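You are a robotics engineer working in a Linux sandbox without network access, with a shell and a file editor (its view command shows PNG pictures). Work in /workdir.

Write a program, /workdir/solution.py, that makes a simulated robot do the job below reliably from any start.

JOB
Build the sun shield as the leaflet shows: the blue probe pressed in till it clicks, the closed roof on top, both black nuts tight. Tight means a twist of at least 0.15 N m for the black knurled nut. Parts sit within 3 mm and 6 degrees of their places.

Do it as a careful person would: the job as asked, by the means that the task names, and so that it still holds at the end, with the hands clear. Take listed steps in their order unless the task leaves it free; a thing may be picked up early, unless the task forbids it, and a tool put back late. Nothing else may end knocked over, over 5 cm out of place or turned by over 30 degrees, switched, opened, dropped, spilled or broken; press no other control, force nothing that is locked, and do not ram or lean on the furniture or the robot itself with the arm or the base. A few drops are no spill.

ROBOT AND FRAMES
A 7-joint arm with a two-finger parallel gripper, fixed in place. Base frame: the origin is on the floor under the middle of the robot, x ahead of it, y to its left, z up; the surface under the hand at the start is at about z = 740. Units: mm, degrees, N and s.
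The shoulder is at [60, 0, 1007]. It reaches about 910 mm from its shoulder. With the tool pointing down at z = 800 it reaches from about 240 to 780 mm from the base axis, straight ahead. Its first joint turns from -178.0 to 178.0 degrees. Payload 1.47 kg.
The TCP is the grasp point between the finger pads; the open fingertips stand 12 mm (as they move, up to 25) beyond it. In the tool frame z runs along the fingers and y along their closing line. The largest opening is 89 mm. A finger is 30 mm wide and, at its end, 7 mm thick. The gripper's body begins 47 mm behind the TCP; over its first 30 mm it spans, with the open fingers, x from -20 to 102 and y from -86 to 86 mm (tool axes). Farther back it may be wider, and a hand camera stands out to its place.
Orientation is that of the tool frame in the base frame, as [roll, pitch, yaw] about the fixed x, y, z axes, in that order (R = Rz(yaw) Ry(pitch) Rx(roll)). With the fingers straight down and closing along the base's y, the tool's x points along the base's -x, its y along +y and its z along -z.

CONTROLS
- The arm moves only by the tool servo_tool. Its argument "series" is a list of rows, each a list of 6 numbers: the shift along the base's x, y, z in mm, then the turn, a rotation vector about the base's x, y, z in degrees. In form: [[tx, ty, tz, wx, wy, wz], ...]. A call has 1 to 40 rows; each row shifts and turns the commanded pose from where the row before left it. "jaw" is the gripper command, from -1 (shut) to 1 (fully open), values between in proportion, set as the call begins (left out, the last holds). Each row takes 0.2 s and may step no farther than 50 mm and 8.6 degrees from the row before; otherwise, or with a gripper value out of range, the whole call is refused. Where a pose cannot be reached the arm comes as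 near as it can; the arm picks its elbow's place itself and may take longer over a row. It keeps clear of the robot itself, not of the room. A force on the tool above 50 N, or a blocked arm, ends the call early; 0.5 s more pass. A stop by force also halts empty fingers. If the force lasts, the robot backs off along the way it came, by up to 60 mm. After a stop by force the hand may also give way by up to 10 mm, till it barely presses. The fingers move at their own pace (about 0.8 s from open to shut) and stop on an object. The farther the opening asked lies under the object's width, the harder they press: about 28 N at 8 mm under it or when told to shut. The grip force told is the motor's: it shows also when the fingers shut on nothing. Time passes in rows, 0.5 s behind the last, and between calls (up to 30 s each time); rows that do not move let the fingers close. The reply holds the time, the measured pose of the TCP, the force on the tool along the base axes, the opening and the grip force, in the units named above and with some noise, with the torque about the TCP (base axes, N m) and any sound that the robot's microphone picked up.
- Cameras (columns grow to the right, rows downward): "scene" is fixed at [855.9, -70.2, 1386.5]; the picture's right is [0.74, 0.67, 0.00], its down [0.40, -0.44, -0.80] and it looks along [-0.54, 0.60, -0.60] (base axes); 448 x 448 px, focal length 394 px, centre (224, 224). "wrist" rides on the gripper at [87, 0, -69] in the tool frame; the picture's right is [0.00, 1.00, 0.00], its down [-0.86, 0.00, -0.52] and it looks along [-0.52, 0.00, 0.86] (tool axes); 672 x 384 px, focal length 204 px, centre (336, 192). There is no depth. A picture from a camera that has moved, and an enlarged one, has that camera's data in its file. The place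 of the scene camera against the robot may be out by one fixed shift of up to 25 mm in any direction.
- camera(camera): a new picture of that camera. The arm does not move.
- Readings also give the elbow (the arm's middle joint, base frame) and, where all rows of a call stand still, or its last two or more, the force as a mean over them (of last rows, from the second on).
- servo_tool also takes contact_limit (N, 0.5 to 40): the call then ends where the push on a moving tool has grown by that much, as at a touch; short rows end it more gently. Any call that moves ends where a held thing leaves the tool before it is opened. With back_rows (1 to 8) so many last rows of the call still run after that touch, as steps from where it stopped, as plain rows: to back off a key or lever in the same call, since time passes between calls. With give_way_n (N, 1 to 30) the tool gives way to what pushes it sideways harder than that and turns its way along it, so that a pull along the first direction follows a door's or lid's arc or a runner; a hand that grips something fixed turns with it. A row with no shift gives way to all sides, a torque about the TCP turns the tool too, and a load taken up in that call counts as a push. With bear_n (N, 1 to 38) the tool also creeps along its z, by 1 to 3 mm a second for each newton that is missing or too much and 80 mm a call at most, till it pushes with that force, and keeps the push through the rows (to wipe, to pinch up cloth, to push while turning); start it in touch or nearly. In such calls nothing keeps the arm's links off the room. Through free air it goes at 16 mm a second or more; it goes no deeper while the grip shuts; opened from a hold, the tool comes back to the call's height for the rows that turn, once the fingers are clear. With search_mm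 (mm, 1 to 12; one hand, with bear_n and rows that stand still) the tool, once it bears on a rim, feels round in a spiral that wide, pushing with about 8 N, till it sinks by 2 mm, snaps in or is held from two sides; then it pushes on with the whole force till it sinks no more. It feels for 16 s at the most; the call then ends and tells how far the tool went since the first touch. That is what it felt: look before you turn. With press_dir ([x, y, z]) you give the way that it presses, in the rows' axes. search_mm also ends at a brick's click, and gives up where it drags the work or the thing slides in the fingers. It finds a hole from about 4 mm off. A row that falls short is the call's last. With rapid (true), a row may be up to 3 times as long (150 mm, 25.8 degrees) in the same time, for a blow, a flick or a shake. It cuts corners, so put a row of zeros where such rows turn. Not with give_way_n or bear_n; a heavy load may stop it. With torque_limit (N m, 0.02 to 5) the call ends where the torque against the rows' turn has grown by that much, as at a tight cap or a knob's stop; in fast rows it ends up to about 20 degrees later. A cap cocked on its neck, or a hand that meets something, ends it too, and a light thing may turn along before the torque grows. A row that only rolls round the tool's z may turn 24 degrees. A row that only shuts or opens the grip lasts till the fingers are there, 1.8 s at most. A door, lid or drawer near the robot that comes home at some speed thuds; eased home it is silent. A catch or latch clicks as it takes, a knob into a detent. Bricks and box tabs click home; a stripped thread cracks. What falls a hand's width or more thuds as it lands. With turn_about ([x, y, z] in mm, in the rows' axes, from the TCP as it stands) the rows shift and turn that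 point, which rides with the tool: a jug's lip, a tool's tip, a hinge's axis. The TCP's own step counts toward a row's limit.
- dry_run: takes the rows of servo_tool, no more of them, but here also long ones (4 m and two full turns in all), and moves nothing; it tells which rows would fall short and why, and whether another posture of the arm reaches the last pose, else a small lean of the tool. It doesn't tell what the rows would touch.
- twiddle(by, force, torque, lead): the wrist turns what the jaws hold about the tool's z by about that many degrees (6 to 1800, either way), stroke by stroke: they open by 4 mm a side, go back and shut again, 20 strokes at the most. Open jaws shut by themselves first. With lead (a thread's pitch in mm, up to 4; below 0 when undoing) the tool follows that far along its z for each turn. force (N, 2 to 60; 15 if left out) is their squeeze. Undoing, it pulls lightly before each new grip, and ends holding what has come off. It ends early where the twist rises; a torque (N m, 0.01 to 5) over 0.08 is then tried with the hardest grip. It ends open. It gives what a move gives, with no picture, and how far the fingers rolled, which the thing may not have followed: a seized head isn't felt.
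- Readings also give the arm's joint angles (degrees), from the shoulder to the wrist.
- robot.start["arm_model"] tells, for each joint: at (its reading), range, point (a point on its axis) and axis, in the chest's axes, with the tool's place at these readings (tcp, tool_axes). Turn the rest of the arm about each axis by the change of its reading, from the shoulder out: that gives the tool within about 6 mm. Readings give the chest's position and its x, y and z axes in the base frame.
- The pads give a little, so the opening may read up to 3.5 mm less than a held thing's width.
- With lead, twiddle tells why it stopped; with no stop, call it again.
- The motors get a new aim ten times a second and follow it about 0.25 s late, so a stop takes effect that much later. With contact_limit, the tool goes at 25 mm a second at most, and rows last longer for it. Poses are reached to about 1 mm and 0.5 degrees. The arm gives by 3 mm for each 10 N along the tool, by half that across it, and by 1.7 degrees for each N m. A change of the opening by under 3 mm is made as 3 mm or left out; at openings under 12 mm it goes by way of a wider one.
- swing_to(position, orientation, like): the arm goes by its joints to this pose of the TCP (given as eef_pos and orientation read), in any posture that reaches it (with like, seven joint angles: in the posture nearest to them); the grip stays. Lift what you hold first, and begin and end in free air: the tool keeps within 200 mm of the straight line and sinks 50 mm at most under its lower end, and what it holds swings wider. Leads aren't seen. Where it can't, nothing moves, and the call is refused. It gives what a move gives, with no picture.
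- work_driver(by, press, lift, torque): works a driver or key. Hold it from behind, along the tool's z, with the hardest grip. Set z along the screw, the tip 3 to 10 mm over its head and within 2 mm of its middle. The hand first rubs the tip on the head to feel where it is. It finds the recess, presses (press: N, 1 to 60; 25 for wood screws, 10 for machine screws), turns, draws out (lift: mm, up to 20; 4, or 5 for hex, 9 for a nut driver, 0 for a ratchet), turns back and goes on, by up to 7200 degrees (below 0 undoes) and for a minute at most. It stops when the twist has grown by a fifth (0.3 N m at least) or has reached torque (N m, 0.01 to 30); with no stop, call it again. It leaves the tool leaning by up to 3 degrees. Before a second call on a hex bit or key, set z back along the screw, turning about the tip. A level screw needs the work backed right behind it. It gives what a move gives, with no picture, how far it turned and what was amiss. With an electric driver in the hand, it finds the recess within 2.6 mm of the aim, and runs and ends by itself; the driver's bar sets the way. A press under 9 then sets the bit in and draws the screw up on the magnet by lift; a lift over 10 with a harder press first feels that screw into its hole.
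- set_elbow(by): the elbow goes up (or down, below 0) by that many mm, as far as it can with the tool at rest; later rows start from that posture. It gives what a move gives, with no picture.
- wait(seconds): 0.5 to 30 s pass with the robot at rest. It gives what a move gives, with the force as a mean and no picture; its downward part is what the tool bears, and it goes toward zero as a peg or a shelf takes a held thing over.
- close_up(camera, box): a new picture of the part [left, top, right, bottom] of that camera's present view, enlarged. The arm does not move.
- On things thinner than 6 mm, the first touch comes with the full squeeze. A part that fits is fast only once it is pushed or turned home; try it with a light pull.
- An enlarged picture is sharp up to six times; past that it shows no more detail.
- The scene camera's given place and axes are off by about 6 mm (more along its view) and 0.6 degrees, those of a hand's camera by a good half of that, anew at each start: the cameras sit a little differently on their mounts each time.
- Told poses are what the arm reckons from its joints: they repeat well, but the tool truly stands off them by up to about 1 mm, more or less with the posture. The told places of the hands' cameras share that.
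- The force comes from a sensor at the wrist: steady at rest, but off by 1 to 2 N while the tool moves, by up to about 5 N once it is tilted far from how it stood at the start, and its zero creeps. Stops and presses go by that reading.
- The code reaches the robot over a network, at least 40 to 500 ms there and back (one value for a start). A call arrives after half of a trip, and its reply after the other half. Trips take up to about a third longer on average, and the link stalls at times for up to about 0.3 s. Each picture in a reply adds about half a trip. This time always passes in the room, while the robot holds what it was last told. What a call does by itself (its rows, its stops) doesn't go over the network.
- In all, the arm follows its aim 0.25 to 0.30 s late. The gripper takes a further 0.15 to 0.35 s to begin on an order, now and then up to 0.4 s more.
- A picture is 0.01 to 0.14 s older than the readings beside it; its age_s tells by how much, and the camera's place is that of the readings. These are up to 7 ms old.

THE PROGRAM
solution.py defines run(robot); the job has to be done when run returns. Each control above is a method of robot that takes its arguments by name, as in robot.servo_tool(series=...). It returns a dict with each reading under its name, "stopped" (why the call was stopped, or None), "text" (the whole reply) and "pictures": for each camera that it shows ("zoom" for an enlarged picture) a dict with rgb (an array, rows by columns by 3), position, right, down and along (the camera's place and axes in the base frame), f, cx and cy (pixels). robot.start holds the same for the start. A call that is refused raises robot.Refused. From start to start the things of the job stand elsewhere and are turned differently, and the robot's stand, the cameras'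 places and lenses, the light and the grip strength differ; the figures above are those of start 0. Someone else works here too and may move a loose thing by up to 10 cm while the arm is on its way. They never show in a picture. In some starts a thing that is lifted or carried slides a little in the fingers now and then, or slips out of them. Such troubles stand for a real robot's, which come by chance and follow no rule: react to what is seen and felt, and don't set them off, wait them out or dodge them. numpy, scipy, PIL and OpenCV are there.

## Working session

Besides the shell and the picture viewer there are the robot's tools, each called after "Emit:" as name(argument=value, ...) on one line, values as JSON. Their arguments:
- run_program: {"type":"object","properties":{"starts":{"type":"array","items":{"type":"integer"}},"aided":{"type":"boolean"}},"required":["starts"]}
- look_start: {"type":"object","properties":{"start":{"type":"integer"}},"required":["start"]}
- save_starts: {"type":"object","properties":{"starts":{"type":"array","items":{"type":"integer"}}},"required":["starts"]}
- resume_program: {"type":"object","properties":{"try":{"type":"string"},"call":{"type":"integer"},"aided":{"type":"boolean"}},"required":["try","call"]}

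Start 0 reads:
t: 0.0
eef_pos: [146.8, 475.2, 1088.2]
orientation: [180.0, 0.0, 180.0]
ft_force: [0.0, 0.0, 0.0]
wrist_torque: [0.0, 0.0, 0.0]
grip_width: 88.7
finger_force: 0.0
joint angles: [79.0, 1.0, 0.7, 95.9, 0.0, 83.1, -100.3]
elbow: [70.1, 57.1, 1299.0]
chest position: [0.0, 0.2, 1007.1]
chest axes: [[1.0, 0.0, 0.0], [0.0, 1.0, 0.0], [0.0, 0.0, 1.0]]
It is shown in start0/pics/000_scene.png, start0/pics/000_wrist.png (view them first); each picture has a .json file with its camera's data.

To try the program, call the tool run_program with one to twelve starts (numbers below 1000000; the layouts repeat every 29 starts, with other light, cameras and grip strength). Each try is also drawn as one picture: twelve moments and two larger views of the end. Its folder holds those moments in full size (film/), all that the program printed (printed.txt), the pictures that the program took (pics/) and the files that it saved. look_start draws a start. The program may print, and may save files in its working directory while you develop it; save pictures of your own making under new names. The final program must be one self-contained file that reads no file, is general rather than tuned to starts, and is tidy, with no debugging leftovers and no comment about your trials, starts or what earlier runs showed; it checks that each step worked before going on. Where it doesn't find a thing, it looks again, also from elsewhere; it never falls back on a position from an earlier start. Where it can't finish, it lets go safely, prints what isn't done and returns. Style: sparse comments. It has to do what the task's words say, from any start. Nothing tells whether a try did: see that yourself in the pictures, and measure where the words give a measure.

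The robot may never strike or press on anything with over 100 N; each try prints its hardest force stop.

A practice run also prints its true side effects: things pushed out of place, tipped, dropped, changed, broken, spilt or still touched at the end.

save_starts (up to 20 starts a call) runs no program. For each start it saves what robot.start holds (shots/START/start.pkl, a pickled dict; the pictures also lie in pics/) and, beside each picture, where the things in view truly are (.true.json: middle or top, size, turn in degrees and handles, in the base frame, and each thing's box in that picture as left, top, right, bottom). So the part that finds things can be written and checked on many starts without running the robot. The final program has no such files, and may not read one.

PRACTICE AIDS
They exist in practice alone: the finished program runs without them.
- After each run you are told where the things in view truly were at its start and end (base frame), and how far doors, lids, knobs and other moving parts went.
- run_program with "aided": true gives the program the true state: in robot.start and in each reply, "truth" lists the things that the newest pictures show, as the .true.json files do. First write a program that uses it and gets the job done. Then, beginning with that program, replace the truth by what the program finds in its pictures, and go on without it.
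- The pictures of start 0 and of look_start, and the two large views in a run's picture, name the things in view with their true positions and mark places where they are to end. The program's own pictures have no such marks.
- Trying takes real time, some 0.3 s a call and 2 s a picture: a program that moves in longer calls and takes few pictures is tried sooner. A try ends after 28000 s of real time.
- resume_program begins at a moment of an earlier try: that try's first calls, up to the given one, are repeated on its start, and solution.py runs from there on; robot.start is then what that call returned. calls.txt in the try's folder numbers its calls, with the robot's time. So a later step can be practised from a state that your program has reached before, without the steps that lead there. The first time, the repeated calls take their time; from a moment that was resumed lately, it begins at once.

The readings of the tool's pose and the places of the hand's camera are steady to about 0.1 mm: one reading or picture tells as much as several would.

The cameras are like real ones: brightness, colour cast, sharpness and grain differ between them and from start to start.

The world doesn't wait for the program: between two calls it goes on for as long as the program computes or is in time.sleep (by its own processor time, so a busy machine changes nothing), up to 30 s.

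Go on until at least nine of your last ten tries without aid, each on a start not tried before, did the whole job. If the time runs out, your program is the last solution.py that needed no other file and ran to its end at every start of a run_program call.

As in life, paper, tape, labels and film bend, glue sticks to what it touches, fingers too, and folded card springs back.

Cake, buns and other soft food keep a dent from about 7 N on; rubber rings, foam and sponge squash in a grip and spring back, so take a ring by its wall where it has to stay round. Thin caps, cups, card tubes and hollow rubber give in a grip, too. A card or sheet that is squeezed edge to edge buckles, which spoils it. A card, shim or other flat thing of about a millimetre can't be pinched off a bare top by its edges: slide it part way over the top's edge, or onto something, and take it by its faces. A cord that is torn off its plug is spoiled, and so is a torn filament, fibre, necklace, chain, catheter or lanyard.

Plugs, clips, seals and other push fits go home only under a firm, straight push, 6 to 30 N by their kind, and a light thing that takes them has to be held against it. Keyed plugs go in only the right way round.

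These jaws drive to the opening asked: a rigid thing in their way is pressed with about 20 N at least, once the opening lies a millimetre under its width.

```bash
cd /workdir; ls -laR . | head -50; cat start0/pics/*.json; nproc; free -g
```

```text
.:
total 16
drwxr-xr-x  4 agent agent 4096 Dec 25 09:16 .
drwxr-xr-x 22 root  root  4096 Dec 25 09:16 ..
drwxr-xr-x  2 agent agent 4096 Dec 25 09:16 pics
drwxr-xr-x  3 agent agent 4096 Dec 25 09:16 start0

./pics:
total 8
drwxr-xr-x 2 agent agent 4096 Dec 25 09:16 .
drwxr-xr-x 4 agent agent 4096 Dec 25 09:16 ..

./start0:
total 12
drwxr-xr-x 3 agent agent 4096 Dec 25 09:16 .
drwxr-xr-x 4 agent agent 4096 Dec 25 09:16 ..
drwxr-xr-x 2 agent agent 4096 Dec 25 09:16 pics

./start0/pics:
total 796
drwxr-xr-x 2 agent agent   4096 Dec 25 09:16 .
drwxr-xr-x 3 agent agent   4096 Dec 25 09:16 ..
-rw-r--r-- 1 agent agent    193 Jan  1  1970 000_scene.json
-rw-r--r-- 1 agent agent 324472 Jan  1  1970 000_scene.png
-rw-r--r-- 1 agent agent    193 Jan  1  1970 000_wrist.json
-rw-r--r-- 1 agent agent 468275 Jan  1  1970 000_wrist.png
{"position": [855.9, -70.2, 1386.5], "right": [0.7424, 0.67, 0.0], "down": [0.3999, -0.4431, -0.8024], "along": [-0.5376, 0.5957, -0.5968], "f": 393.9, "cx": 224.0, "cy": 224.0, "age_s": 0.101}{"position": [60.5, 475.3, 1157.6], "right": [-0.0005, 1.0, 0.0012], "down": [0.8555, -0.0002, 0.5178], "along": [0.5178, 0.0013, -0.8555], "f": 203.7, "cx": 336.0, "cy": 192.0, "age_s": 0.076}2
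               total        used        free      shared  buff/cache   available
Mem:               3           0           3           0           0           3
Swap:              0           0           0
```

View /workdir/start0/pics/000_scene.png

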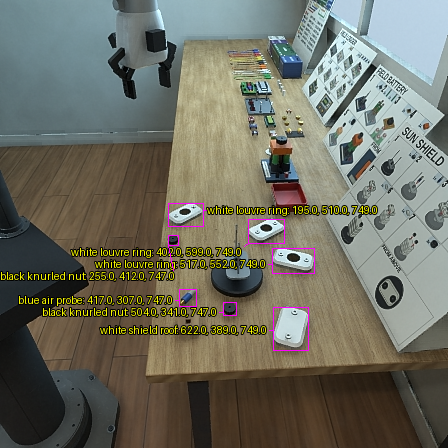

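View /workdir/start0/pics/000_wrist.png

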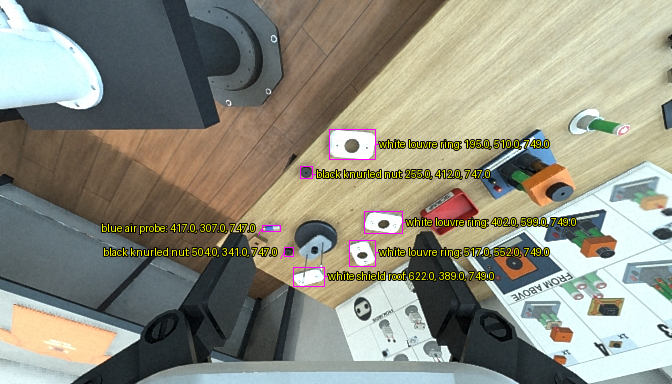

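Emit:
save_starts(starts=[0,1,2,3,4,5,6,7,8,9,10,11])

```text
shots/0: start.pkl, pics/000_scene.true.json, pics/000_wrist.true.json
shots/1: start.pkl, pics/000_scene.true.json, pics/000_wrist.true.json
shots/2: start.pkl, pics/000_scene.true.json, pics/000_wrist.true.json
shots/3: start.pkl, pics/000_scene.true.json, pics/000_wrist.true.json
shots/4: start.pkl, pics/000_scene.true.json, pics/000_wrist.true.json
shots/5: start.pkl, pics/000_scene.true.json, pics/000_wrist.true.json
shots/6: start.pkl, pics/000_scene.true.json, pics/000_wrist.true.json
shots/7: start.pkl, pics/000_scene.true.json, pics/000_wrist.true.json
shots/8: start.pkl, pics/000_scene.true.json, pics/000_wrist.true.json
shots/9: start.pkl, pics/000_scene.true.json, pics/000_wrist.true.json
shots/10: start.pkl, pics/000_scene.true.json, pics/000_wrist.true.json
shots/11: start.pkl, pics/000_scene.true.json, pics/000_wrist.true.json
```

```bash
cd /workdir; ls -R shots | head -30; cat shots/0/pics/*.true.json; python3 -c "
import pickle
d=pickle.load(open('shots/0/start.pkl','rb'))
for k,v in d.items():
    if k!='pictures': print(k,':',v)
print({k:{a:(b if a!='rgb' else b.shape) for a,b in v.items()} for k,v in d['pictures'].items()})
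"; python3 -c "import cv2,scipy,numpy,sys;print(cv2.__version__,scipy.__version__,numpy.__version__,sys.version)"; pip list 2>/dev/null
```

```text
shots:
0
1
10
11
2
3
4
5
6
7
8
9

shots/0:
pics
start.pkl

shots/0/pics:
000_scene.json
000_scene.png
000_scene.true.json
000_wrist.json
000_wrist.png
000_wrist.true.json

shots/1:
pics
start.pkl

{"time_s": 0.0, "things": [{"name": "white louvre ring", "centre": [195.0, 510.0, 749.0], "size": [92.0, 56.0, 18.0], "yaw": 85.0, "tilt": 0, "foot_top_z": [740.0, 758.0], "box": [168, 203, 203, 226]}, {"name": "white louvre ring", "centre": [402.0, 599.0, 749.0], "size": [92.0, 56.0, 18.0], "yaw": 79.0, "tilt": 0, "foot_top_z": [740.0, 758.0], "box": [248, 219, 284, 243]}, {"name": "white louvre ring", "centre": [517.0, 552.0, 749.0], "size": [92.0, 56.0, 18.0], "yaw": -158.0, "tilt": 0, "foot_top_z": [740.0, 758.0], "box": [272, 248, 314, 273]}, {"name": "white shield roof", "centre": [622.0, 389.0, 749.0], "size": [92.0, 56.0, 18.0], "yaw": -67.0, "tilt": 0, "foot_top_z": [740.0, 758.0], "box": [273, 307, 308, 350]}, {"name": "blue air probe", "centre": [417.0, 307.0, 747.0], "size": [15.0, 15.0, 47.0], "yaw": 98.0, "tilt": 90, "foot_top_z": [740.0, 755.0], "box": [179, 289, 196, 306]}, {"name": "black knurled nut", "centre": [255.0, 412.0, 747.0], "size": [23.0, 23.0, 14.0], "yaw": -58.0, "tilt": 0, "foot_top_z": [740.0, 754.0], "box": [168, 235, 178, 245]}, {"name": "black knurled nut", "centre": [504.0, 341.0, 747.0], "size": [23.0, 23.0, 14.0], "yaw": 129.0, "tilt": 0, "foot_top_z": [740.0, 754.0], "box": [223, 302, 236, 315]}]}{"time_s": 0.0, "things": [{"name": "white louvre ring", "centre": [195.0, 510.0, 749.0], "size": [92.0, 56.0, 18.0], "yaw": 85.0, "tilt": 0, "foot_top_z": [740.0, 758.0], "box": [329, 129, 375, 159]},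 {"name": "white louvre ring", "centre": [402.0, 599.0, 749.0], "size": [92.0, 56.0, 18.0], "yaw": 79.0, "tilt": 0, "foot_top_z": [740.0, 758.0], "box": [364, 211, 402, 233]}, {"name": "white louvre ring", "centre": [517.0, 552.0, 749.0], "size": [92.0, 56.0, 18.0], "yaw": -158.0, "tilt": 0, "foot_top_z": [740.0, 758.0], "box": [349, 240, 375, 266]}, {"name": "white shield roof", "centre": [622.0, 389.0, 749.0], "size": [92.0, 56.0, 18.0], "yaw": -67.0, "tilt": 0, "foot_top_z": [740.0, 758.0], "box": [293, 267, 324, 286]}, {"name": "blue air probe", "centre": [417.0, 307.0, 747.0], "size": [15.0, 15.0, 47.0], "yaw": 98.0, "tilt": 90, "foot_top_z": [740.0, 755.0], "box": [262, 225, 280, 231]}, {"name": "black knurled nut", "centre": [255.0, 412.0, 747.0], "size": [23.0, 23.0, 14.0], "yaw": -58.0, "tilt": 0, "foot_top_z": [740.0, 754.0], "box": [300, 166, 312, 178]}, {"name": "black knurled nut", "centre": [504.0, 341.0, 747.0], "size": [23.0, 23.0, 14.0], "yaw": 129.0, "tilt": 0, "foot_top_z": [740.0, 754.0], "box": [284, 247, 293, 256]}]}stopped : None
text : t: 0.0
eef_pos: [146.8, 475.2, 1088.2]
orientation: [180.0, 0.0, 180.0]
ft_force: [0.0, 0.0, 0.0]
wrist_torque: [0.0, 0.0, 0.0]
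grip_width: 88.7
finger_force: 0.0
joint angles: [79.0, 1.0, 0.7, 95.9, 0.0, 83.1, -100.3]
elbow: [70.1, 57.1, 1299.0]
chest position: [0.0, 0.2, 1007.1]
chest axes: [[1.0, 0.0, 0.0], [0.0, 1.0, 0.0], [0.0, 0.0, 1.0]]
t : 0.0
eef_pos : [146.8, 475.2, 1088.2]
orientation : [180.0, 0.0, 180.0]
ft_force : [0.0, 0.0, 0.0]
wrist_torque : [0.0, 0.0, 0.0]
grip_width : 88.7
finger_force : 0.0
joint angles : [79.0, 1.0, 0.7, 95.9, 0.0, 83.1, -100.3]
elbow : [70.1, 57.1, 1299.0]
chest position : [0.0, 0.2, 1007.1]
chest axes : [[1.0, 0.0, 0.0], [0.0, 1.0, 0.0], [0.0, 0.0, 1.0]]
arm_model : {'at': [78.96, 0.99, 0.7, 95.91, -0.04, 83.05, -100.33], 'range': [[-175.0, 175.0], [-116.0, 118.0], [-175.0, 175.0], [-3.0, 181.0], [-175.0, 175.0], [-95.0, 178.0], [-175.0, 175.0]], 'point': [[60.0, 0.0, 0.0], [60.0, 0.0, 0.0], [61.0, 5.0, 293.0], [70.4, 56.6, 292.0], [133.1, 400.3, 327.8], [133.1, 400.3, 327.8], [146.8, 475.1, 230.9]], 'axis': [[0.0, 0.0, 1.0], [-0.9815, 0.1915, 0.0], [0.0033, 0.017, 0.9999], [-0.9838, 0.1795, 0.0002], [0.1781, 0.9766, -0.1202], [-0.9838, 0.1794, -0.0004], [0.0005, 0.0006, -1.0]], 'slides': [False, False, False, False, False, False, False], 'tcp': [146.9, 475.2, 81.1], 'tool_axes': [[-1.0, 0.0001, -0.0005], [0.0001, 1.0, 0.0006], [0.0005, 0.0006, -1.0]]}
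{'scene': {'position': array([ 855.9,  -70.2, 1386.5]), 'right': array([0.7424, 0.67  , 0.    ]), 'down': array([ 0.3999, -0.4431, -0.8024]), 'along': array([-0.5376,  0.5957, -0.5968]), 'f': 393.9, 'cx': 224.0, 'cy': 224.0, 'age_s': 0.101, 'rgb': (448, 448, 3)}, 'wrist': {'position': array([  60.5,  475.3, 1157.6]), 'right': array([-5.0e-04,  1.0e+00,  1.2e-03]), 'down': array([ 8.555e-01, -2.000e-04,  5.178e-01]), 'along': array([ 0.5178,  0.0013, -0.8555]), 'f': 203.7, 'cx': 336.0, 'cy': 192.0, 'age_s': 0.076, 'rgb': (384, 672, 3)}}
4.12.0 1.16.1 2.3.5 3.13.15 (main, Aug  5 2026, 12:25:43) [GCC 15.3.0]
```

```bash
cd /workdir; python3 -c "
import pickle,json
from PIL import Image
W=Image.new('RGB',(448*4,448*3))
V=Image.new('RGB',(672*3,384*4))
for i in range(12):
    d=pickle.load(open(f'shots/{i}/start.pkl','rb'))
    W.paste(Image.fromarray(d['pictures']['scene']['rgb']),((i%4)*448,(i//4)*448))
    V.paste(Image.fromarray(d['pictures']['wrist']['rgb']),((i%3)*672,(i//3)*384))
    print(i,d['eef_pos'],d['orientation'],d['joint angles'],d['chest position'],d['pictures']['scene']['position'],d['pictures']['scene']['f'],d['pictures']['wrist']['f'])
    for t in json.load(open(f'shots/{i}/pics/000_scene.true.json'))['things']: print('    ',t['name'],t['centre'],t['size'],t['yaw'],t['tilt'])
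W.save('pics/scenes.png');V.save('pics/wrists.png')
"
```

```text
0 [146.8, 475.2, 1088.2] [180.0, 0.0, 180.0] [79.0, 1.0, 0.7, 95.9, 0.0, 83.1, -100.3] [0.0, 0.2, 1007.1] [ 855.9  -70.2 1386.5] 393.9 203.7
     white louvre ring [195.0, 510.0, 749.0] [92.0, 56.0, 18.0] 85.0 0
     white louvre ring [402.0, 599.0, 749.0] [92.0, 56.0, 18.0] 79.0 0
     white louvre ring [517.0, 552.0, 749.0] [92.0, 56.0, 18.0] -158.0 0
     white shield roof [622.0, 389.0, 749.0] [92.0, 56.0, 18.0] -67.0 0
     blue air probe [417.0, 307.0, 747.0] [15.0, 15.0, 47.0] 98.0 90
     black knurled nut [255.0, 412.0, 747.0] [23.0, 23.0, 14.0] -58.0 0
     black knurled nut [504.0, 341.0, 747.0] [23.0, 23.0, 14.0] 129.0 0
1 [384.1, 162.1, 989.5] [-179.9, 0.1, 179.9] [70.5, -28.1, -37.7, 134.0, -18.0, 69.8, -137.2] [0.0, 0.3, 1006.9] [-212.6  529.4 1544. ] 428.8 203.7
     white louvre ring [211.0, 359.0, 749.0] [92.0, 56.0, 18.0] -71.0 0
     white louvre ring [292.0, 587.0, 749.0] [92.0, 56.0, 18.0] -5.0 0
     white louvre ring [453.0, 534.0, 749.0] [92.0, 56.0, 18.0] -106.0 0
     white shield roof [480.0, 381.0, 749.0] [92.0, 56.0, 18.0] -175.0 0
     blue air probe [386.0, 338.0, 747.0] [15.0, 15.0, 47.0] 167.0 90
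     black knurled nut [380.0, 238.0, 747.0] [23.0, 23.0, 14.0] 150.0 0
     black knurled nut [440.0, 295.0, 747.0] [23.0, 23.0, 14.0] -71.0 0
     wooden probe holder [327.0, 260.0, 747.0] [40.0, 40.0, 15.0] -45.0 0
     shield stand [313.0, 423.0, 805.0] [116.0, 116.0, 130.0] -45.0 0
2 [473.2, 247.6, 1087.3] [180.0, -0.1, 179.9] [27.3, 0.8, 3.7, 96.2, 0.0, 83.1, -149.0] [-0.1, -0.0, 1006.9] [-210.7  694.8 1498.3] 400.0 203.7
     white louvre ring [140.0, 420.0, 749.0] [92.0, 56.0, 18.0] 149.0 0
     white louvre ring [180.0, 601.0, 749.0] [92.0, 56.0, 18.0] 70.0 0
     white louvre ring [450.0, 487.0, 749.0] [92.0, 56.0, 18.0] 133.0 0
     white shield roof [214.0, 306.0, 749.0] [92.0, 56.0, 18.0] 105.0 0
     blue air probe [458.0, 304.0, 747.0] [15.0, 15.0, 47.0] 105.0 90
     black knurled nut [224.0, 503.0, 747.0] [23.0, 23.0, 14.0] -131.0 0
     black knurled nut [397.0, 223.0, 747.0] [23.0, 23.0, 14.0] -155.0 0
     wooden probe holder [327.0, 260.0, 747.0] [40.0, 40.0, 15.0] -45.0 0
     shield stand [313.0, 423.0, 805.0] [116.0, 116.0, 130.0] -45.0 0
3 [448.6, 289.7, 991.7] [-180.0, 0.0, 180.0] [32.1, 2.0, 4.7, 110.6, -0.2, 67.4, -143.1] [0.1, -0.1, 1007.0] [-193.5  752.1 1844.5] 595.5 203.7
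     white louvre ring [265.0, 482.0, 749.0] [92.0, 56.0, 18.0] -65.0 0
     white louvre ring [357.0, 550.0, 749.0] [92.0, 56.0, 18.0] -41.0 0
     white louvre ring [453.0, 593.0, 749.0] [92.0, 56.0, 18.0] 117.0 0
     white shield roof [634.0, 423.0, 749.0] [92.0, 56.0, 18.0] -164.0 0
     blue air probe [428.0, 283.0, 747.0] [15.0, 15.0, 47.0] 40.0 90
     black knurled nut [387.0, 356.0, 747.0] [23.0, 23.0, 14.0] -77.0 0
     black knurled nut [586.0, 538.0, 747.0] [23.0, 23.0, 14.0] 85.0 0
     wooden probe holder [468.0, 260.0, 747.0] [40.0, 40.0, 15.0] -45.0 0
     shield stand [454.0, 423.0, 805.0] [116.0, 116.0, 130.0] -45.0 0
4 [412.8, 208.9, 1043.5] [-180.0, 0.0, -180.0] [54.1, -14.4, -20.8, 118.3, -5.3, 75.3, -144.7] [0.1, 0.1, 1007.1] [-319.4  583.7 1389. ] 428.2 203.7
     white louvre ring [154.0, 549.0, 749.0] [92.0, 56.0, 18.0] 116.0 0
     white louvre ring [282.0, 622.0, 749.0] [92.0, 56.0, 18.0] 169.0 0
     white louvre ring [312.0, 385.0, 749.0] [92.0, 56.0, 18.0] -136.0 0
     white shield roof [502.0, 590.0, 749.0] [92.0, 56.0, 18.0] -134.0 0
     blue air probe [238.0, 509.0, 747.0] [15.0, 15.0, 47.0] -120.0 90
     black knurled nut [349.0, 305.0, 747.0] [23.0, 23.0, 14.0] 117.0 0
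     black knurled nut [475.0, 422.0, 747.0] [23.0, 23.0, 14.0] 11.0 0
     wooden probe holder [397.0, 331.0, 747.0] [40.0, 40.0, 15.0] -45.0 0
     shield stand [383.0, 494.0, 805.0] [116.0, 116.0, 130.0] -45.0 0
5 [411.4, 65.1, 1094.0] [180.0, 0.1, 179.9] [83.7, -43.8, -47.8, 116.6, -31.0, 95.2, -137.9] [0.0, 0.1, 1007.0] [-480.1  773.4 1593. ] 606.8 203.7
     white louvre ring [207.0, 510.0, 749.0] [92.0, 56.0, 18.0] -42.0 0
     white louvre ring [315.0, 550.0, 749.0] [92.0, 56.0, 18.0] 57.0 0
     white louvre ring [307.0, 330.0, 749.0] [92.0, 56.0, 18.0] -44.0 0
     white shield roof [479.0, 520.0, 749.0] [92.0, 56.0, 18.0] 38.0 0
     blue air probe [547.0, 332.0, 747.0] [15.0, 15.0, 47.0] -21.0 90
     black knurled nut [269.0, 433.0, 747.0] [23.0, 23.0, 14.0] -58.0 0
     black knurled nut [524.0, 290.0, 747.0] [23.0, 23.0, 14.0] 140.0 0
     wooden probe holder [433.0, 225.0, 747.0] [40.0, 40.0, 15.0] -45.0 0
6 [187.1, 375.6, 1036.0] [180.0, 0.0, 180.0] [72.2, -15.9, -0.8, 122.1, -0.2, 73.9, -108.5] [0.0, 0.1, 1007.0] [ 648.6 -240.5 1518.5] 427.3 203.7
     white louvre ring [395.0, 248.0, 749.0] [92.0, 56.0, 18.0] 111.0 0
     white louvre ring [578.0, 457.0, 749.0] [92.0, 56.0, 18.0] 139.0 0
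     white louvre ring [380.0, 446.0, 749.0] [92.0, 56.0, 18.0] -94.0 0
     white shield roof [691.0, 314.0, 749.0] [92.0, 56.0, 18.0] 10.0 0
     blue air probe [509.0, 73.0, 747.0] [15.0, 15.0, 47.0] -1.0 90
     black knurled nut [342.0, 356.0, 747.0] [23.0, 23.0, 14.0] -28.0 0
     black knurled nut [556.0, 222.0, 747.0] [23.0, 23.0, 14.0] -61.0 0
     shield stand [489.0, 317.0, 805.0] [116.0, 116.0, 130.0] -45.0 0
     black clamp knob [283.0, 764.0, 849.0] [30.0, 30.0, 18.0] -45.0 0
     orange battery cover [283.0, 764.0, 829.0] [58.0, 58.0, 22.0] -45.0 0
     scrap tray [400.0, 647.0, 754.0] [110.0, 85.0, 28.0] -45.0 0
     green cell [283.0, 740.0, 790.0] [18.0, 18.0, 65.0] -45.0 0
7 [334.2, 160.4, 1007.0] [179.9, 0.0, -180.0] [53.0, -33.5, -18.5, 139.0, -10.5, 73.3, -139.5] [-0.2, -0.1, 1007.1] [-172.4  775.7 1302. ] 437.4 203.7
     white louvre ring [489.0, 508.0, 749.0] [92.0, 56.0, 18.0] 155.0 0
     white louvre ring [192.0, 425.0, 749.0] [92.0, 56.0, 18.0] 26.0 0
     white louvre ring [274.0, 515.0, 749.0] [92.0, 56.0, 18.0] -50.0 0
     white shield roof [501.0, 363.0, 749.0] [92.0, 56.0, 18.0] -40.0 0
     blue air probe [608.0, 403.0, 747.0] [15.0, 15.0, 47.0] 8.0 90
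     black knurled nut [347.0, 620.0, 747.0] [23.0, 23.0, 14.0] 53.0 0
     black knurled nut [524.0, 430.0, 747.0] [23.0, 23.0, 14.0] 40.0 0
     wooden probe holder [397.0, 260.0, 747.0] [40.0, 40.0, 15.0] -45.0 0
     shield stand [383.0, 423.0, 805.0] [116.0, 116.0, 130.0] -45.0 0
8 [31.4, 509.8, 1045.4] [180.0, -0.1, -179.9] [92.9, 6.2, 0.3, 96.7, 0.0, 77.2, -86.9] [-0.0, 0.0, 1006.9] [ 432.1 -149.6 1438.2] 426.8 203.7
     white louvre ring [283.0, 480.0, 749.0] [92.0, 56.0, 18.0] -78.0 0
     white louvre ring [584.0, 545.0, 749.0] [92.0, 56.0, 18.0] 169.0 0
     white louvre ring [331.0, 658.0, 749.0] [92.0, 56.0, 18.0] 89.0 0
     white shield roof [541.0, 407.0, 749.0] [92.0, 56.0, 18.0] 157.0 0
     blue air probe [644.0, 403.0, 747.0] [15.0, 15.0, 47.0] -71.0 90
     black knurled nut [552.0, 633.0, 747.0] [23.0, 23.0, 14.0] -87.0 0
     black knurled nut [561.0, 302.0, 747.0] [23.0, 23.0, 14.0] 7.0 0
9 [369.5, 170.1, 1001.0] [180.0, 0.1, 179.9] [57.8, -26.7, -24.8, 134.4, -11.5, 70.4, -140.6] [0.1, 0.0, 1006.9] [ 626.    38.3 1507.2] 425.5 203.7
     white louvre ring [193.0, 586.0, 749.0] [92.0, 56.0, 18.0] 62.0 0
     white louvre ring [348.0, 640.0, 749.0] [92.0, 56.0, 18.0] 42.0 0
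     white louvre ring [529.0, 475.0, 749.0] [92.0, 56.0, 18.0] 29.0 0
     white shield roof [308.0, 373.0, 749.0] [92.0, 56.0, 18.0] 84.0 0
     blue air probe [463.0, 573.0, 747.0] [15.0, 15.0, 47.0] 3.0 90
     black knurled nut [444.0, 306.0, 747.0] [23.0, 23.0, 14.0] -36.0 0
     black knurled nut [489.0, 393.0, 747.0] [23.0, 23.0, 14.0] -43.0 0
     wooden probe holder [397.0, 331.0, 747.0] [40.0, 40.0, 15.0] -45.0 0
     shield stand [383.0, 494.0, 805.0] [116.0, 116.0, 130.0] -45.0 0
10 [241.4, 433.8, 1080.5] [-180.0, 0.0, 180.0] [66.6, -1.7, 0.7, 100.2, 0.0, 81.4, -112.7] [-0.1, -0.0, 1007.1] [-185.4  736.5 1387.6] 410.9 203.7
     white louvre ring [203.0, 457.0, 749.0] [92.0, 56.0, 18.0] 141.0 0
     white louvre ring [244.0, 309.0, 749.0] [92.0, 56.0, 18.0] 92.0 0
     white louvre ring [340.0, 551.0, 749.0] [92.0, 56.0, 18.0] -131.0 0
     white shield roof [449.0, 480.0, 749.0] [92.0, 56.0, 18.0] 126.0 0
     blue air probe [447.0, 260.0, 747.0] [15.0, 15.0, 47.0] 140.0 90
     black knurled nut [509.0, 318.0, 747.0] [23.0, 23.0, 14.0] -101.0 0
     black knurled nut [460.0, 338.0, 747.0] [23.0, 23.0, 14.0] 143.0 0
     shield stand [348.0, 387.0, 805.0] [116.0, 116.0, 130.0] -45.0 0
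     wooden probe holder [362.0, 225.0, 747.0] [40.0, 40.0, 15.0] -45.0 0
     scrap tray [258.0, 718.0, 754.0] [110.0, 85.0, 28.0] -45.0 0
11 [233.5, 283.7, 1035.8] [-180.0, 0.0, 180.0] [59.1, -28.6, -0.4, 132.5, -0.2, 76.2, -121.2] [0.2, -0.1, 1007.0] [-682.   409.8 1485.5] 615.4 203.7
     white louvre ring [290.0, 303.0, 749.0] [92.0, 56.0, 18.0] 135.0 0
     white louvre ring [268.0, 583.0, 749.0] [92.0, 56.0, 18.0] 54.0 0
     white louvre ring [208.0, 409.0, 749.0] [92.0, 56.0, 18.0] 16.0 0
     white shield roof [568.0, 335.0, 749.0] [92.0, 56.0, 18.0] -11.0 0
     blue air probe [351.0, 324.0, 747.0] [15.0, 15.0, 47.0] 147.0 90
     black knurled nut [489.0, 170.0, 747.0] [23.0, 23.0, 14.0] 172.0 0
     black knurled nut [310.0, 461.0, 747.0] [23.0, 23.0, 14.0] -66.0 0
     shield stand [419.0, 387.0, 805.0] [116.0, 116.0, 130.0] -45.0 0
     wooden probe holder [433.0, 225.0, 747.0] [40.0, 40.0, 15.0] -45.0 0
```

View /workdir/pics/scenes.png

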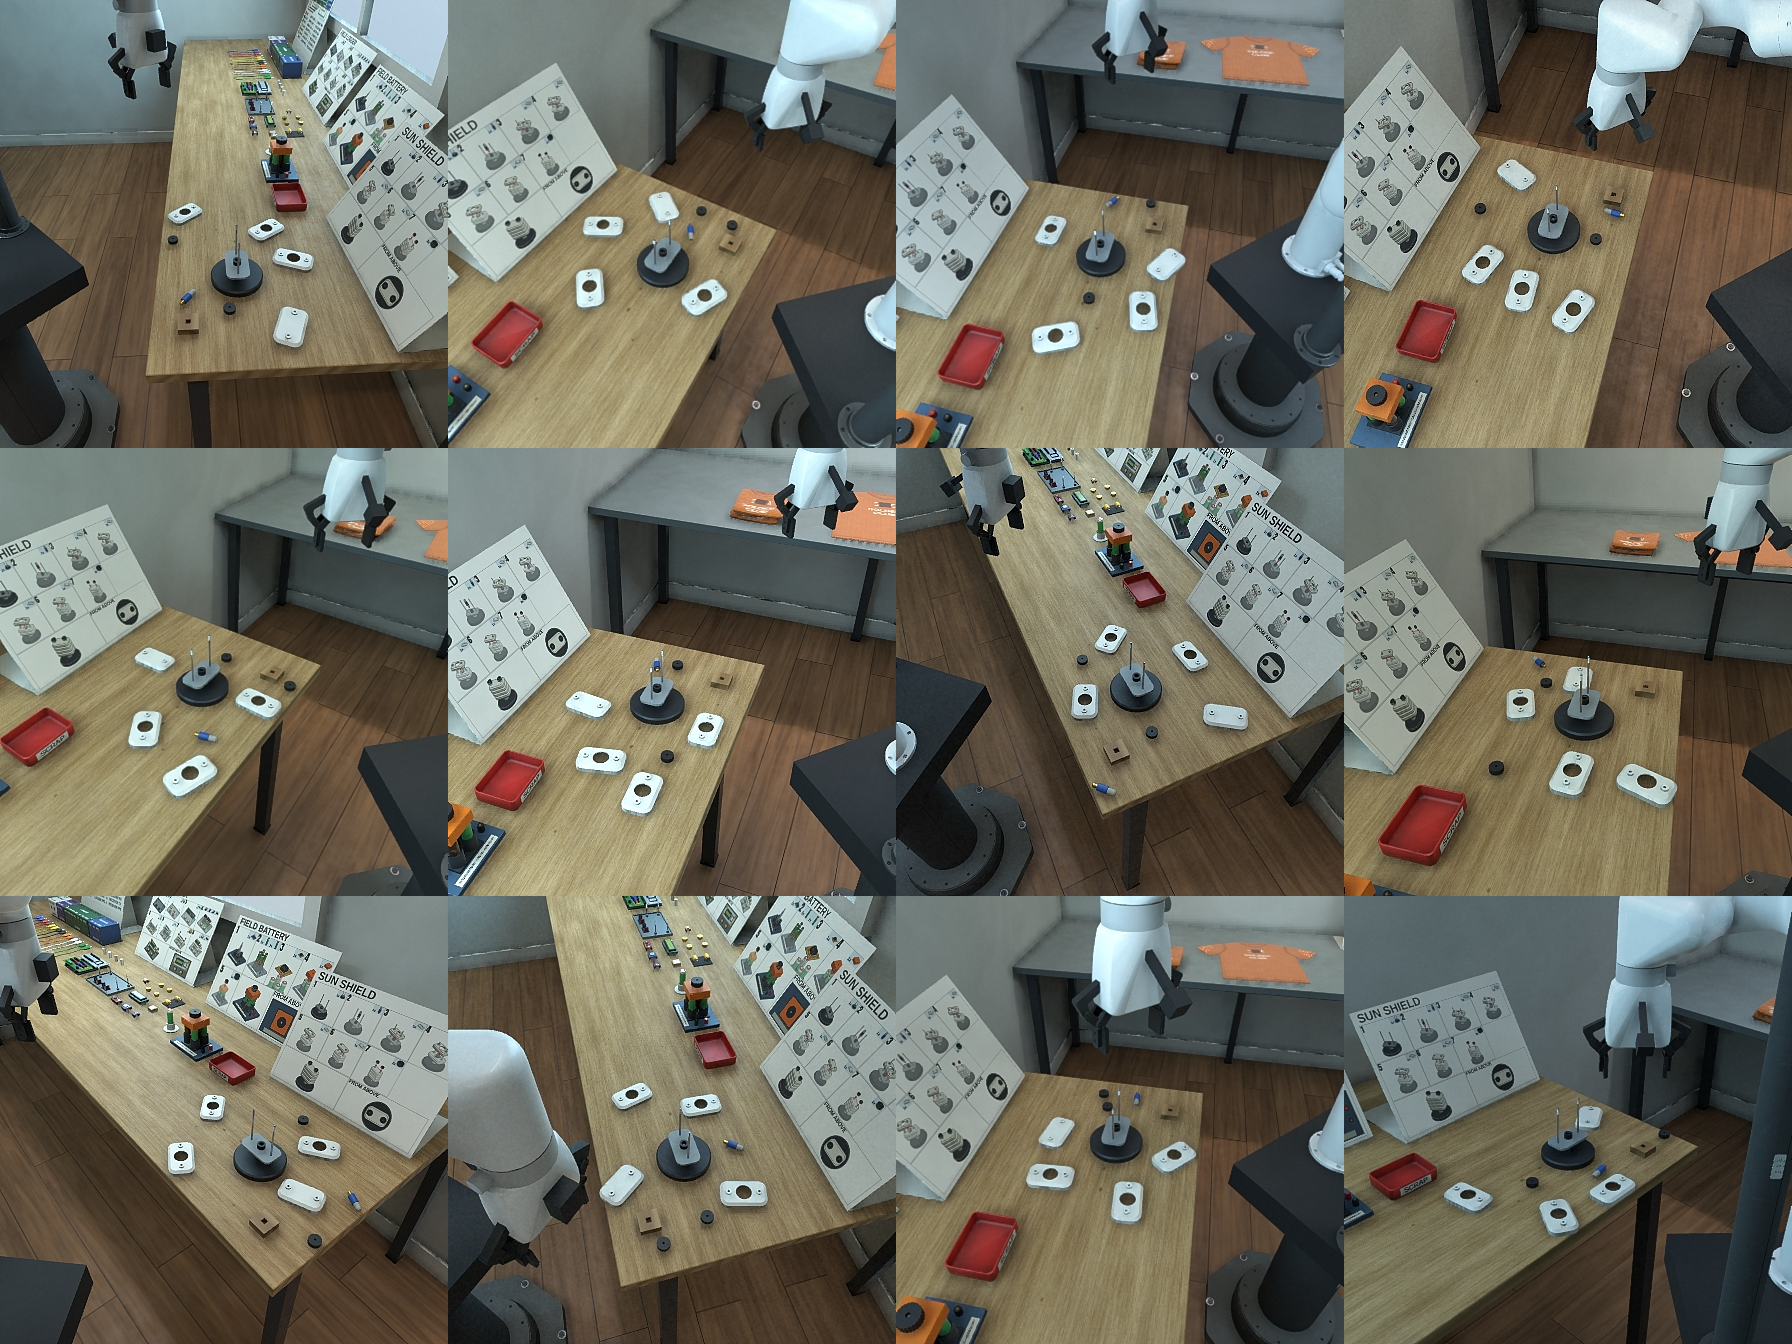

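View /workdir/pics/wrists.png

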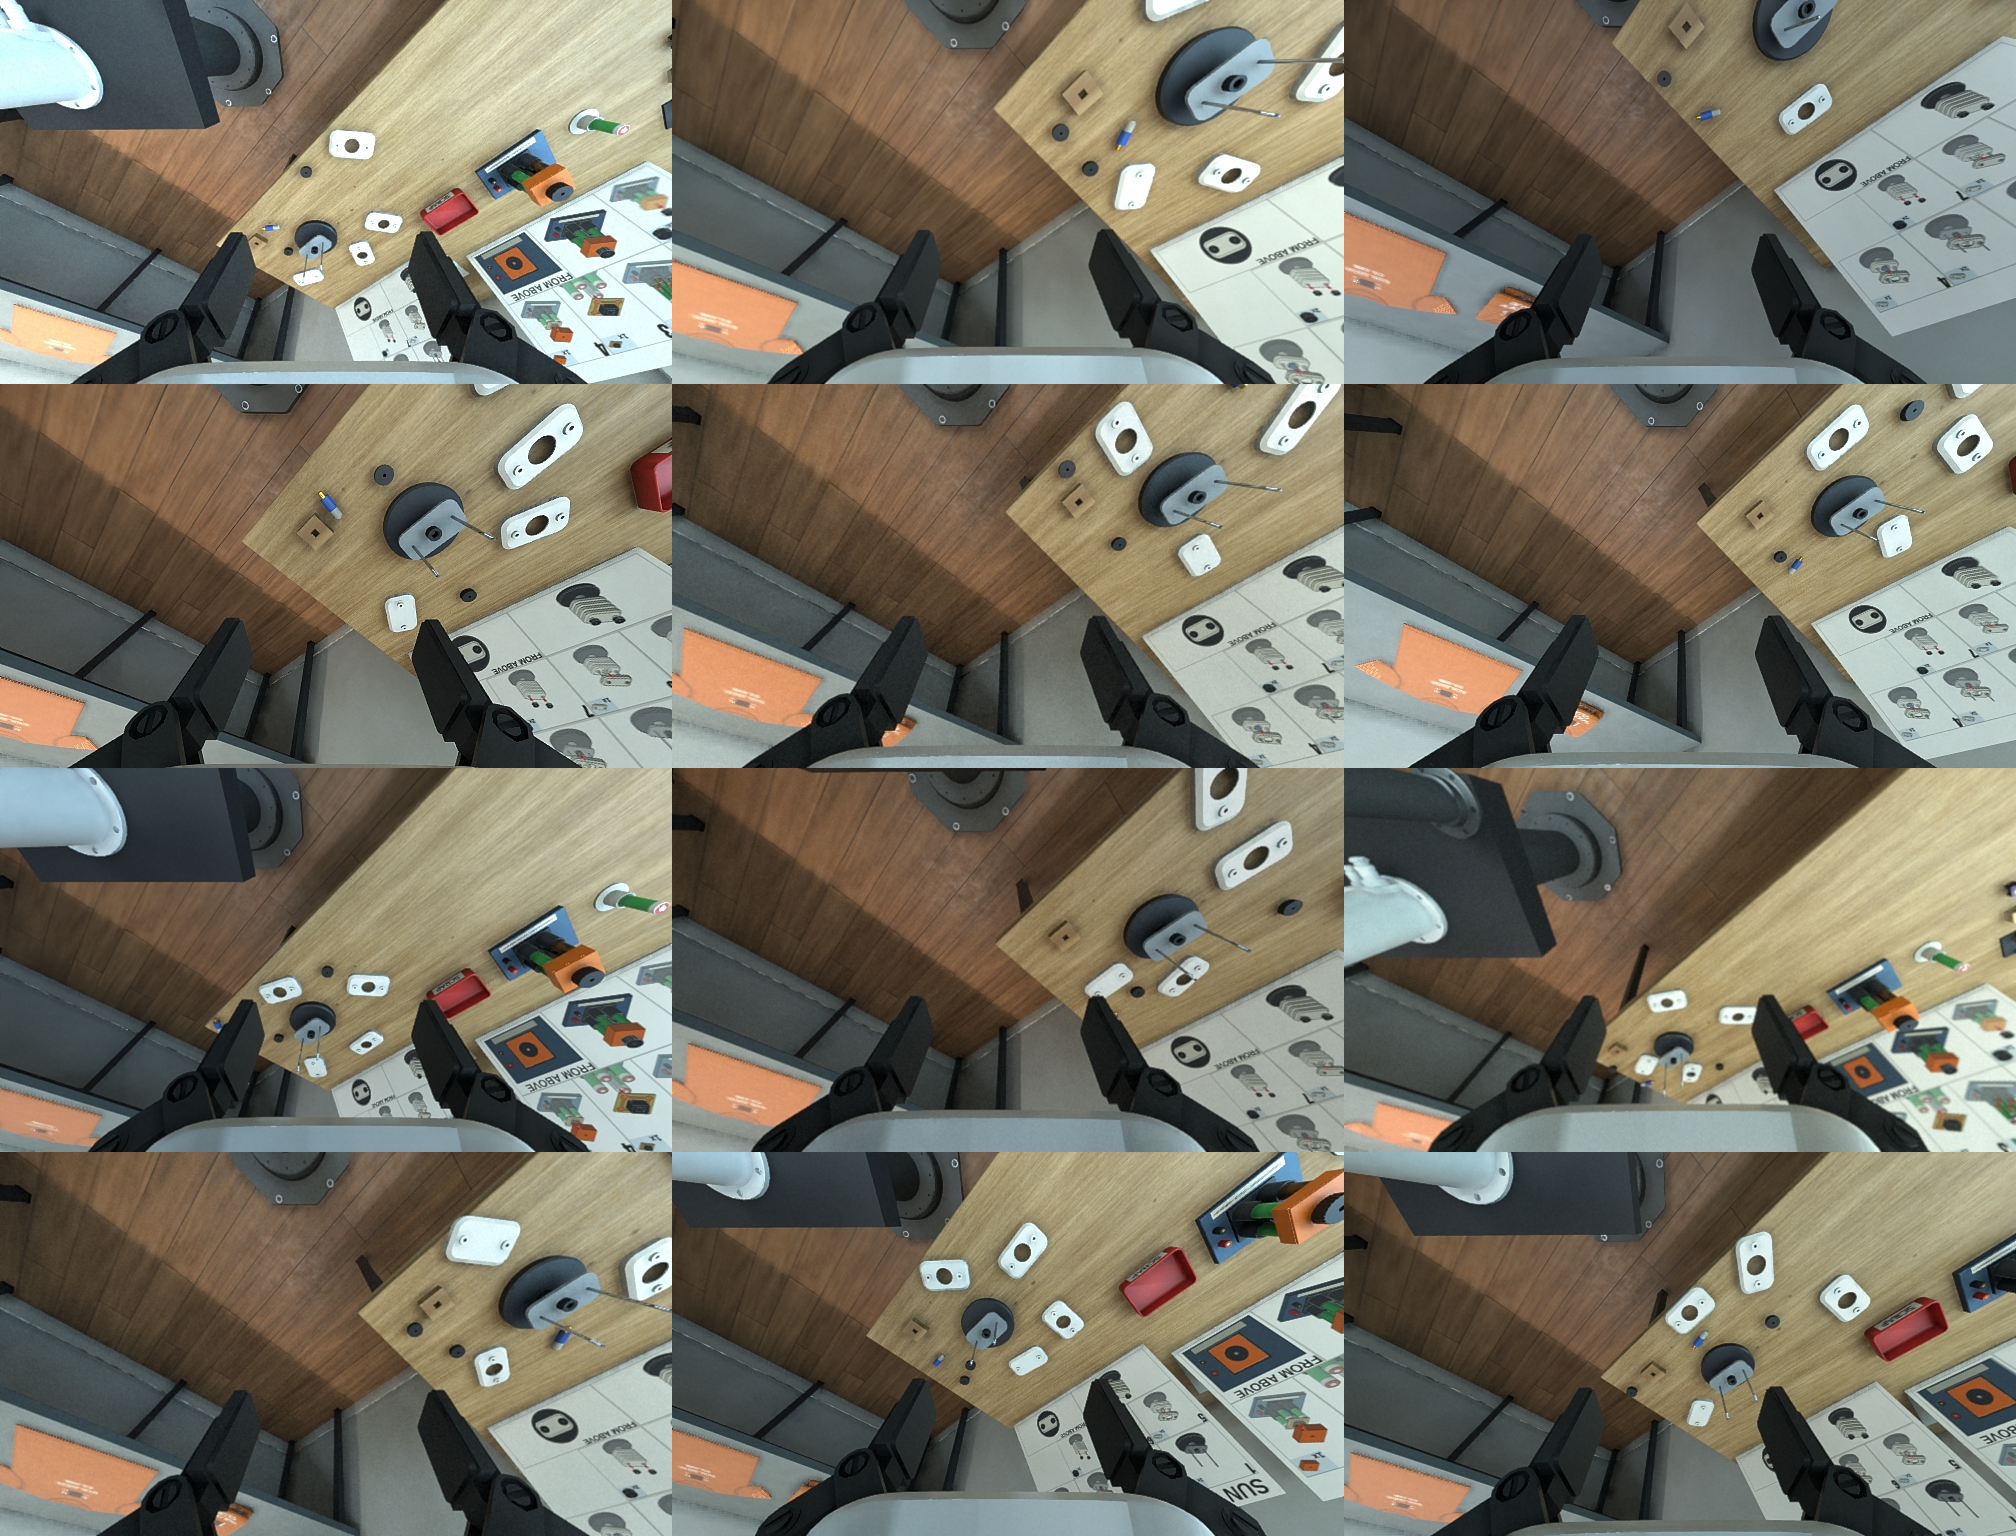

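```bash
cd /workdir; cat > lib0.py <<'EOF'
import numpy as np
from scipy.spatial.transform import Rotation as Rot
from PIL import Image

def Rof(r): return Rot.from_euler('xyz', r['orientation'], degrees=True).as_matrix()
def down(yaw):
    # tool x points along heading yaw, z down
    c,s=np.cos(np.radians(yaw)),np.sin(np.radians(yaw))
    return np.array([[c,s,0],[s,-c,0],[0,0,-1.]])
class A:
    def __init__(s,robot):
        s.r=robot; s.last=robot.start
    def go(s,p,R,step=40,rs=8,**kw):
        p0=np.array(s.last['eef_pos']);R0=Rof(s.last)
        w=Rot.from_matrix(R@R0.T).as_rotvec(degrees=True); d=np.array(p)-p0
        n=int(max(1,np.ceil(np.linalg.norm(d)/step),np.ceil(np.linalg.norm(w)/rs)))
        rows=[list(map(float,np.r_[d/n,w/n]))]*n
        while rows:
            s.last=s.r.servo_tool(series=rows[:40],**kw); rows=rows[40:]
        print(s.last['text'])
        return s.last
def camR(look,right):
    look=np.array(look,float);look/=np.linalg.norm(look)
    right=np.array(right,float);right-=look*(right@look);right/=np.linalg.norm(right)
    dn=np.cross(look,right)
    C=np.c_[right,dn,look]
    T=np.c_[[0,1,0],[-.8555,0,-.5178],[-.5178,0,.8555]]
    return C@T.T
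EOF
cat lib0.py > solution.py; cat >> solution.py <<'EOF'
def run(robot):
    a=A(robot)
    r=robot.close_up(camera='scene',box=[0,60,200,260]); print(r['text']); print({k:{x:(y if x!='rgb' else y.shape) for x,y in v.items()} for k,v in r['pictures'].items()})
    for b in ([0,90,100,190],[70,70,170,170],[20,150,120,250],[90,130,190,230]):
        robot.close_up(camera='scene',box=b)
    # wrist camera looks at the leaflet
    R=down(-135)
    a.go([419,387,1000],down(-135))
    print(a.last['pictures'].keys())
    robot.camera(camera='wrist')
    R=camR([.6,.6,-.5],[-1,1,0])
    a.go([540,510,1000],R)
    r=robot.camera(camera='wrist')
    for b in ([168,0,504,192],[168,100,504,292],[60,0,396,192],[276,0,612,192]):
        r=robot.close_up(camera='wrist',box=b)
    print({k:{x:(y if x!='rgb' else y.shape) for x,y in v.items()} for k,v in r['pictures'].items()})
EOF
```

```text
(no output)
```

Emit:
run_program(starts=[11], aided=true)

```text
start 11: the program ran to its end; ended at 7 s after 13 calls; force stops 0; side effects: none; picture: runs/002_start11/film.png
truly, at the start (base frame, mm): white louvre ring middle [290.0, 303.0, 749.0], turned 135.0 degrees; white louvre ring middle [268.0, 583.0, 749.0], turned 54.0 degrees; white louvre ring middle [208.0, 409.0, 749.0], turned 16.0 degrees; white shield roof middle [568.0, 335.0, 749.0], turned -11.0 degrees; blue air probe middle [351.0, 324.0, 747.0], turned 147.0 degrees; black knurled nut middle [489.0, 170.0, 747.0], turned 172.0 degrees; black knurled nut middle [310.0, 461.0, 747.0], turned -66.0 degrees; shield stand middle [419.0, 387.0, 805.0], turned -45.0 degrees; wooden probe holder middle [433.0, 225.0, 747.0], turned -45.0 degrees
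truly, at the end (base frame, mm): white louvre ring middle [290.0, 303.0, 749.0], turned 135.0 degrees; white louvre ring middle [268.0, 583.0, 749.0], turned 54.0 degrees; white louvre ring middle [208.0, 409.0, 749.0], turned 16.0 degrees; white shield roof middle [568.0, 335.0, 749.0], turned -11.0 degrees; blue air probe middle [351.0, 324.0, 747.0], turned 147.0 degrees; black knurled nut middle [489.0, 170.0, 747.0], turned 172.0 degrees; black knurled nut middle [310.0, 461.0, 747.0], turned -66.0 degrees; shield leaflet middle [685.0, 667.0, 873.0], turned -43.0 degrees; shield stand middle [419.0, 387.0, 805.0], turned -45.0 degrees; scrap tray middle [329.0, 718.0, 754.0], turned -45.0 degrees; wooden probe holder middle [433.0, 225.0, 747.0], turned -45.0 degrees
2.24 times; it has an f, cx and cy of its own
{'zoom': {'position': array([-682. ,  409.8, 1485.5]), 'right': array([-0.0255, -0.9997,  0.    ]), 'down': array([-0.5049,  0.0129, -0.8631]), 'along': array([ 0.8628, -0.022 , -0.5051]), 'f': 1378.6, 'cx': 501.8, 'cy': 367.4, 'age_s': 0.065, 'rgb': (448, 448, 3)}}
t: 3.4
eef_pos: [419.1, 387.1, 999.7]
orientation: [-179.9, 0.0, -135.4]
ft_force: [0.2, 0.0, 0.1]
wrist_torque: [-0.01, 0.02, 0.0]
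grip_width: 88.8
finger_force: 0.1
joint angles: [27.3, 10.8, 21.8, 99.1, -4.3, 70.9, -174.4]
elbow: [143.0, 64.9, 1286.0]
joints allow a turn about the tool's z of: [350.0, 0.0]
chest position: [0.2, -0.1, 1007.0]
chest axes: [[1.0, -0.0001, 0.0], [0.0001, 1.0, 0.0], [0.0, 0.0, 1.0]]
dict_keys([])
t: 5.5
eef_pos: [539.4, 510.6, 1000.0]
orientation: [-179.9, 28.0, -134.3]
ft_force: [-0.3, 0.5, -0.4]
wrist_torque: [-0.04, -0.05, -0.08]
grip_width: 88.8
finger_force: 0.1
joint angles: [30.8, 26.7, 20.0, 88.1, -14.9, 39.3, -169.8]
elbow: [201.8, 105.0, 1246.9]
joints allow a turn about the tool's z of: [360.0, -20.0]
chest position: [0.2, -0.1, 1007.0]
chest axes: [[1.0, 0.0, 0.0], [0.0, 1.0, 0.0], [0.0, 0.0, 1.0]]
{'zoom': {'position': array([ 463.3,  431.9, 1021. ]), 'right': array([-0.7142,  0.7   , -0.0023]), 'down': array([0.3573, 0.3673, 0.8587]), 'along': array([ 0.6019,  0.6125, -0.5125]), 'f': 407.4, 'cx': 120.0, 'cy': 384.0, 'age_s': 0.038, 'rgb': (384, 672, 3)}}
```

```bash
cd /workdir; ls -R runs/002_start11; cat runs/002_start11/calls.txt; cat runs/002_start11/pics/*true.json | head -c 3000
```

```text
runs/002_start11:
calls.txt
film
film.png
pics
printed.txt
solution.py

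runs/002_start11/film:
00_0s.png
01_0s.png
02_0s.png
03_5s.png
04_5s.png
05_5s.png
06_5s.png
07_5s.png
08_5s.png
09_7s.png
10_7s.png
11_7s.png

runs/002_start11/pics:
000_scene.json
000_scene.png
000_wrist.json
000_wrist.png
001_zoom.json
001_zoom.png
002_zoom.json
002_zoom.png
003_zoom.json
003_zoom.png
004_zoom.json
004_zoom.png
005_zoom.json
005_zoom.png
007_wrist.json
007_wrist.png
010_wrist.json
010_wrist.png
011_zoom.json
011_zoom.png
012_zoom.json
012_zoom.png
013_zoom.json
013_zoom.png
014_zoom.json
014_zoom.png
1 0.1 s close_up
2 0.3 s close_up
3 0.6 s close_up
4 0.8 s close_up
5 1.0 s close_up
6 3.4 s servo_tool
7 3.6 s camera
8 5.5 s servo_tool
9 5.6 s camera
10 5.8 s close_up
11 6.1 s close_up
12 6.3 s close_up
13 6.6 s close_upcat: 'runs/002_start11/pics/*true.json': No such file or directory
```

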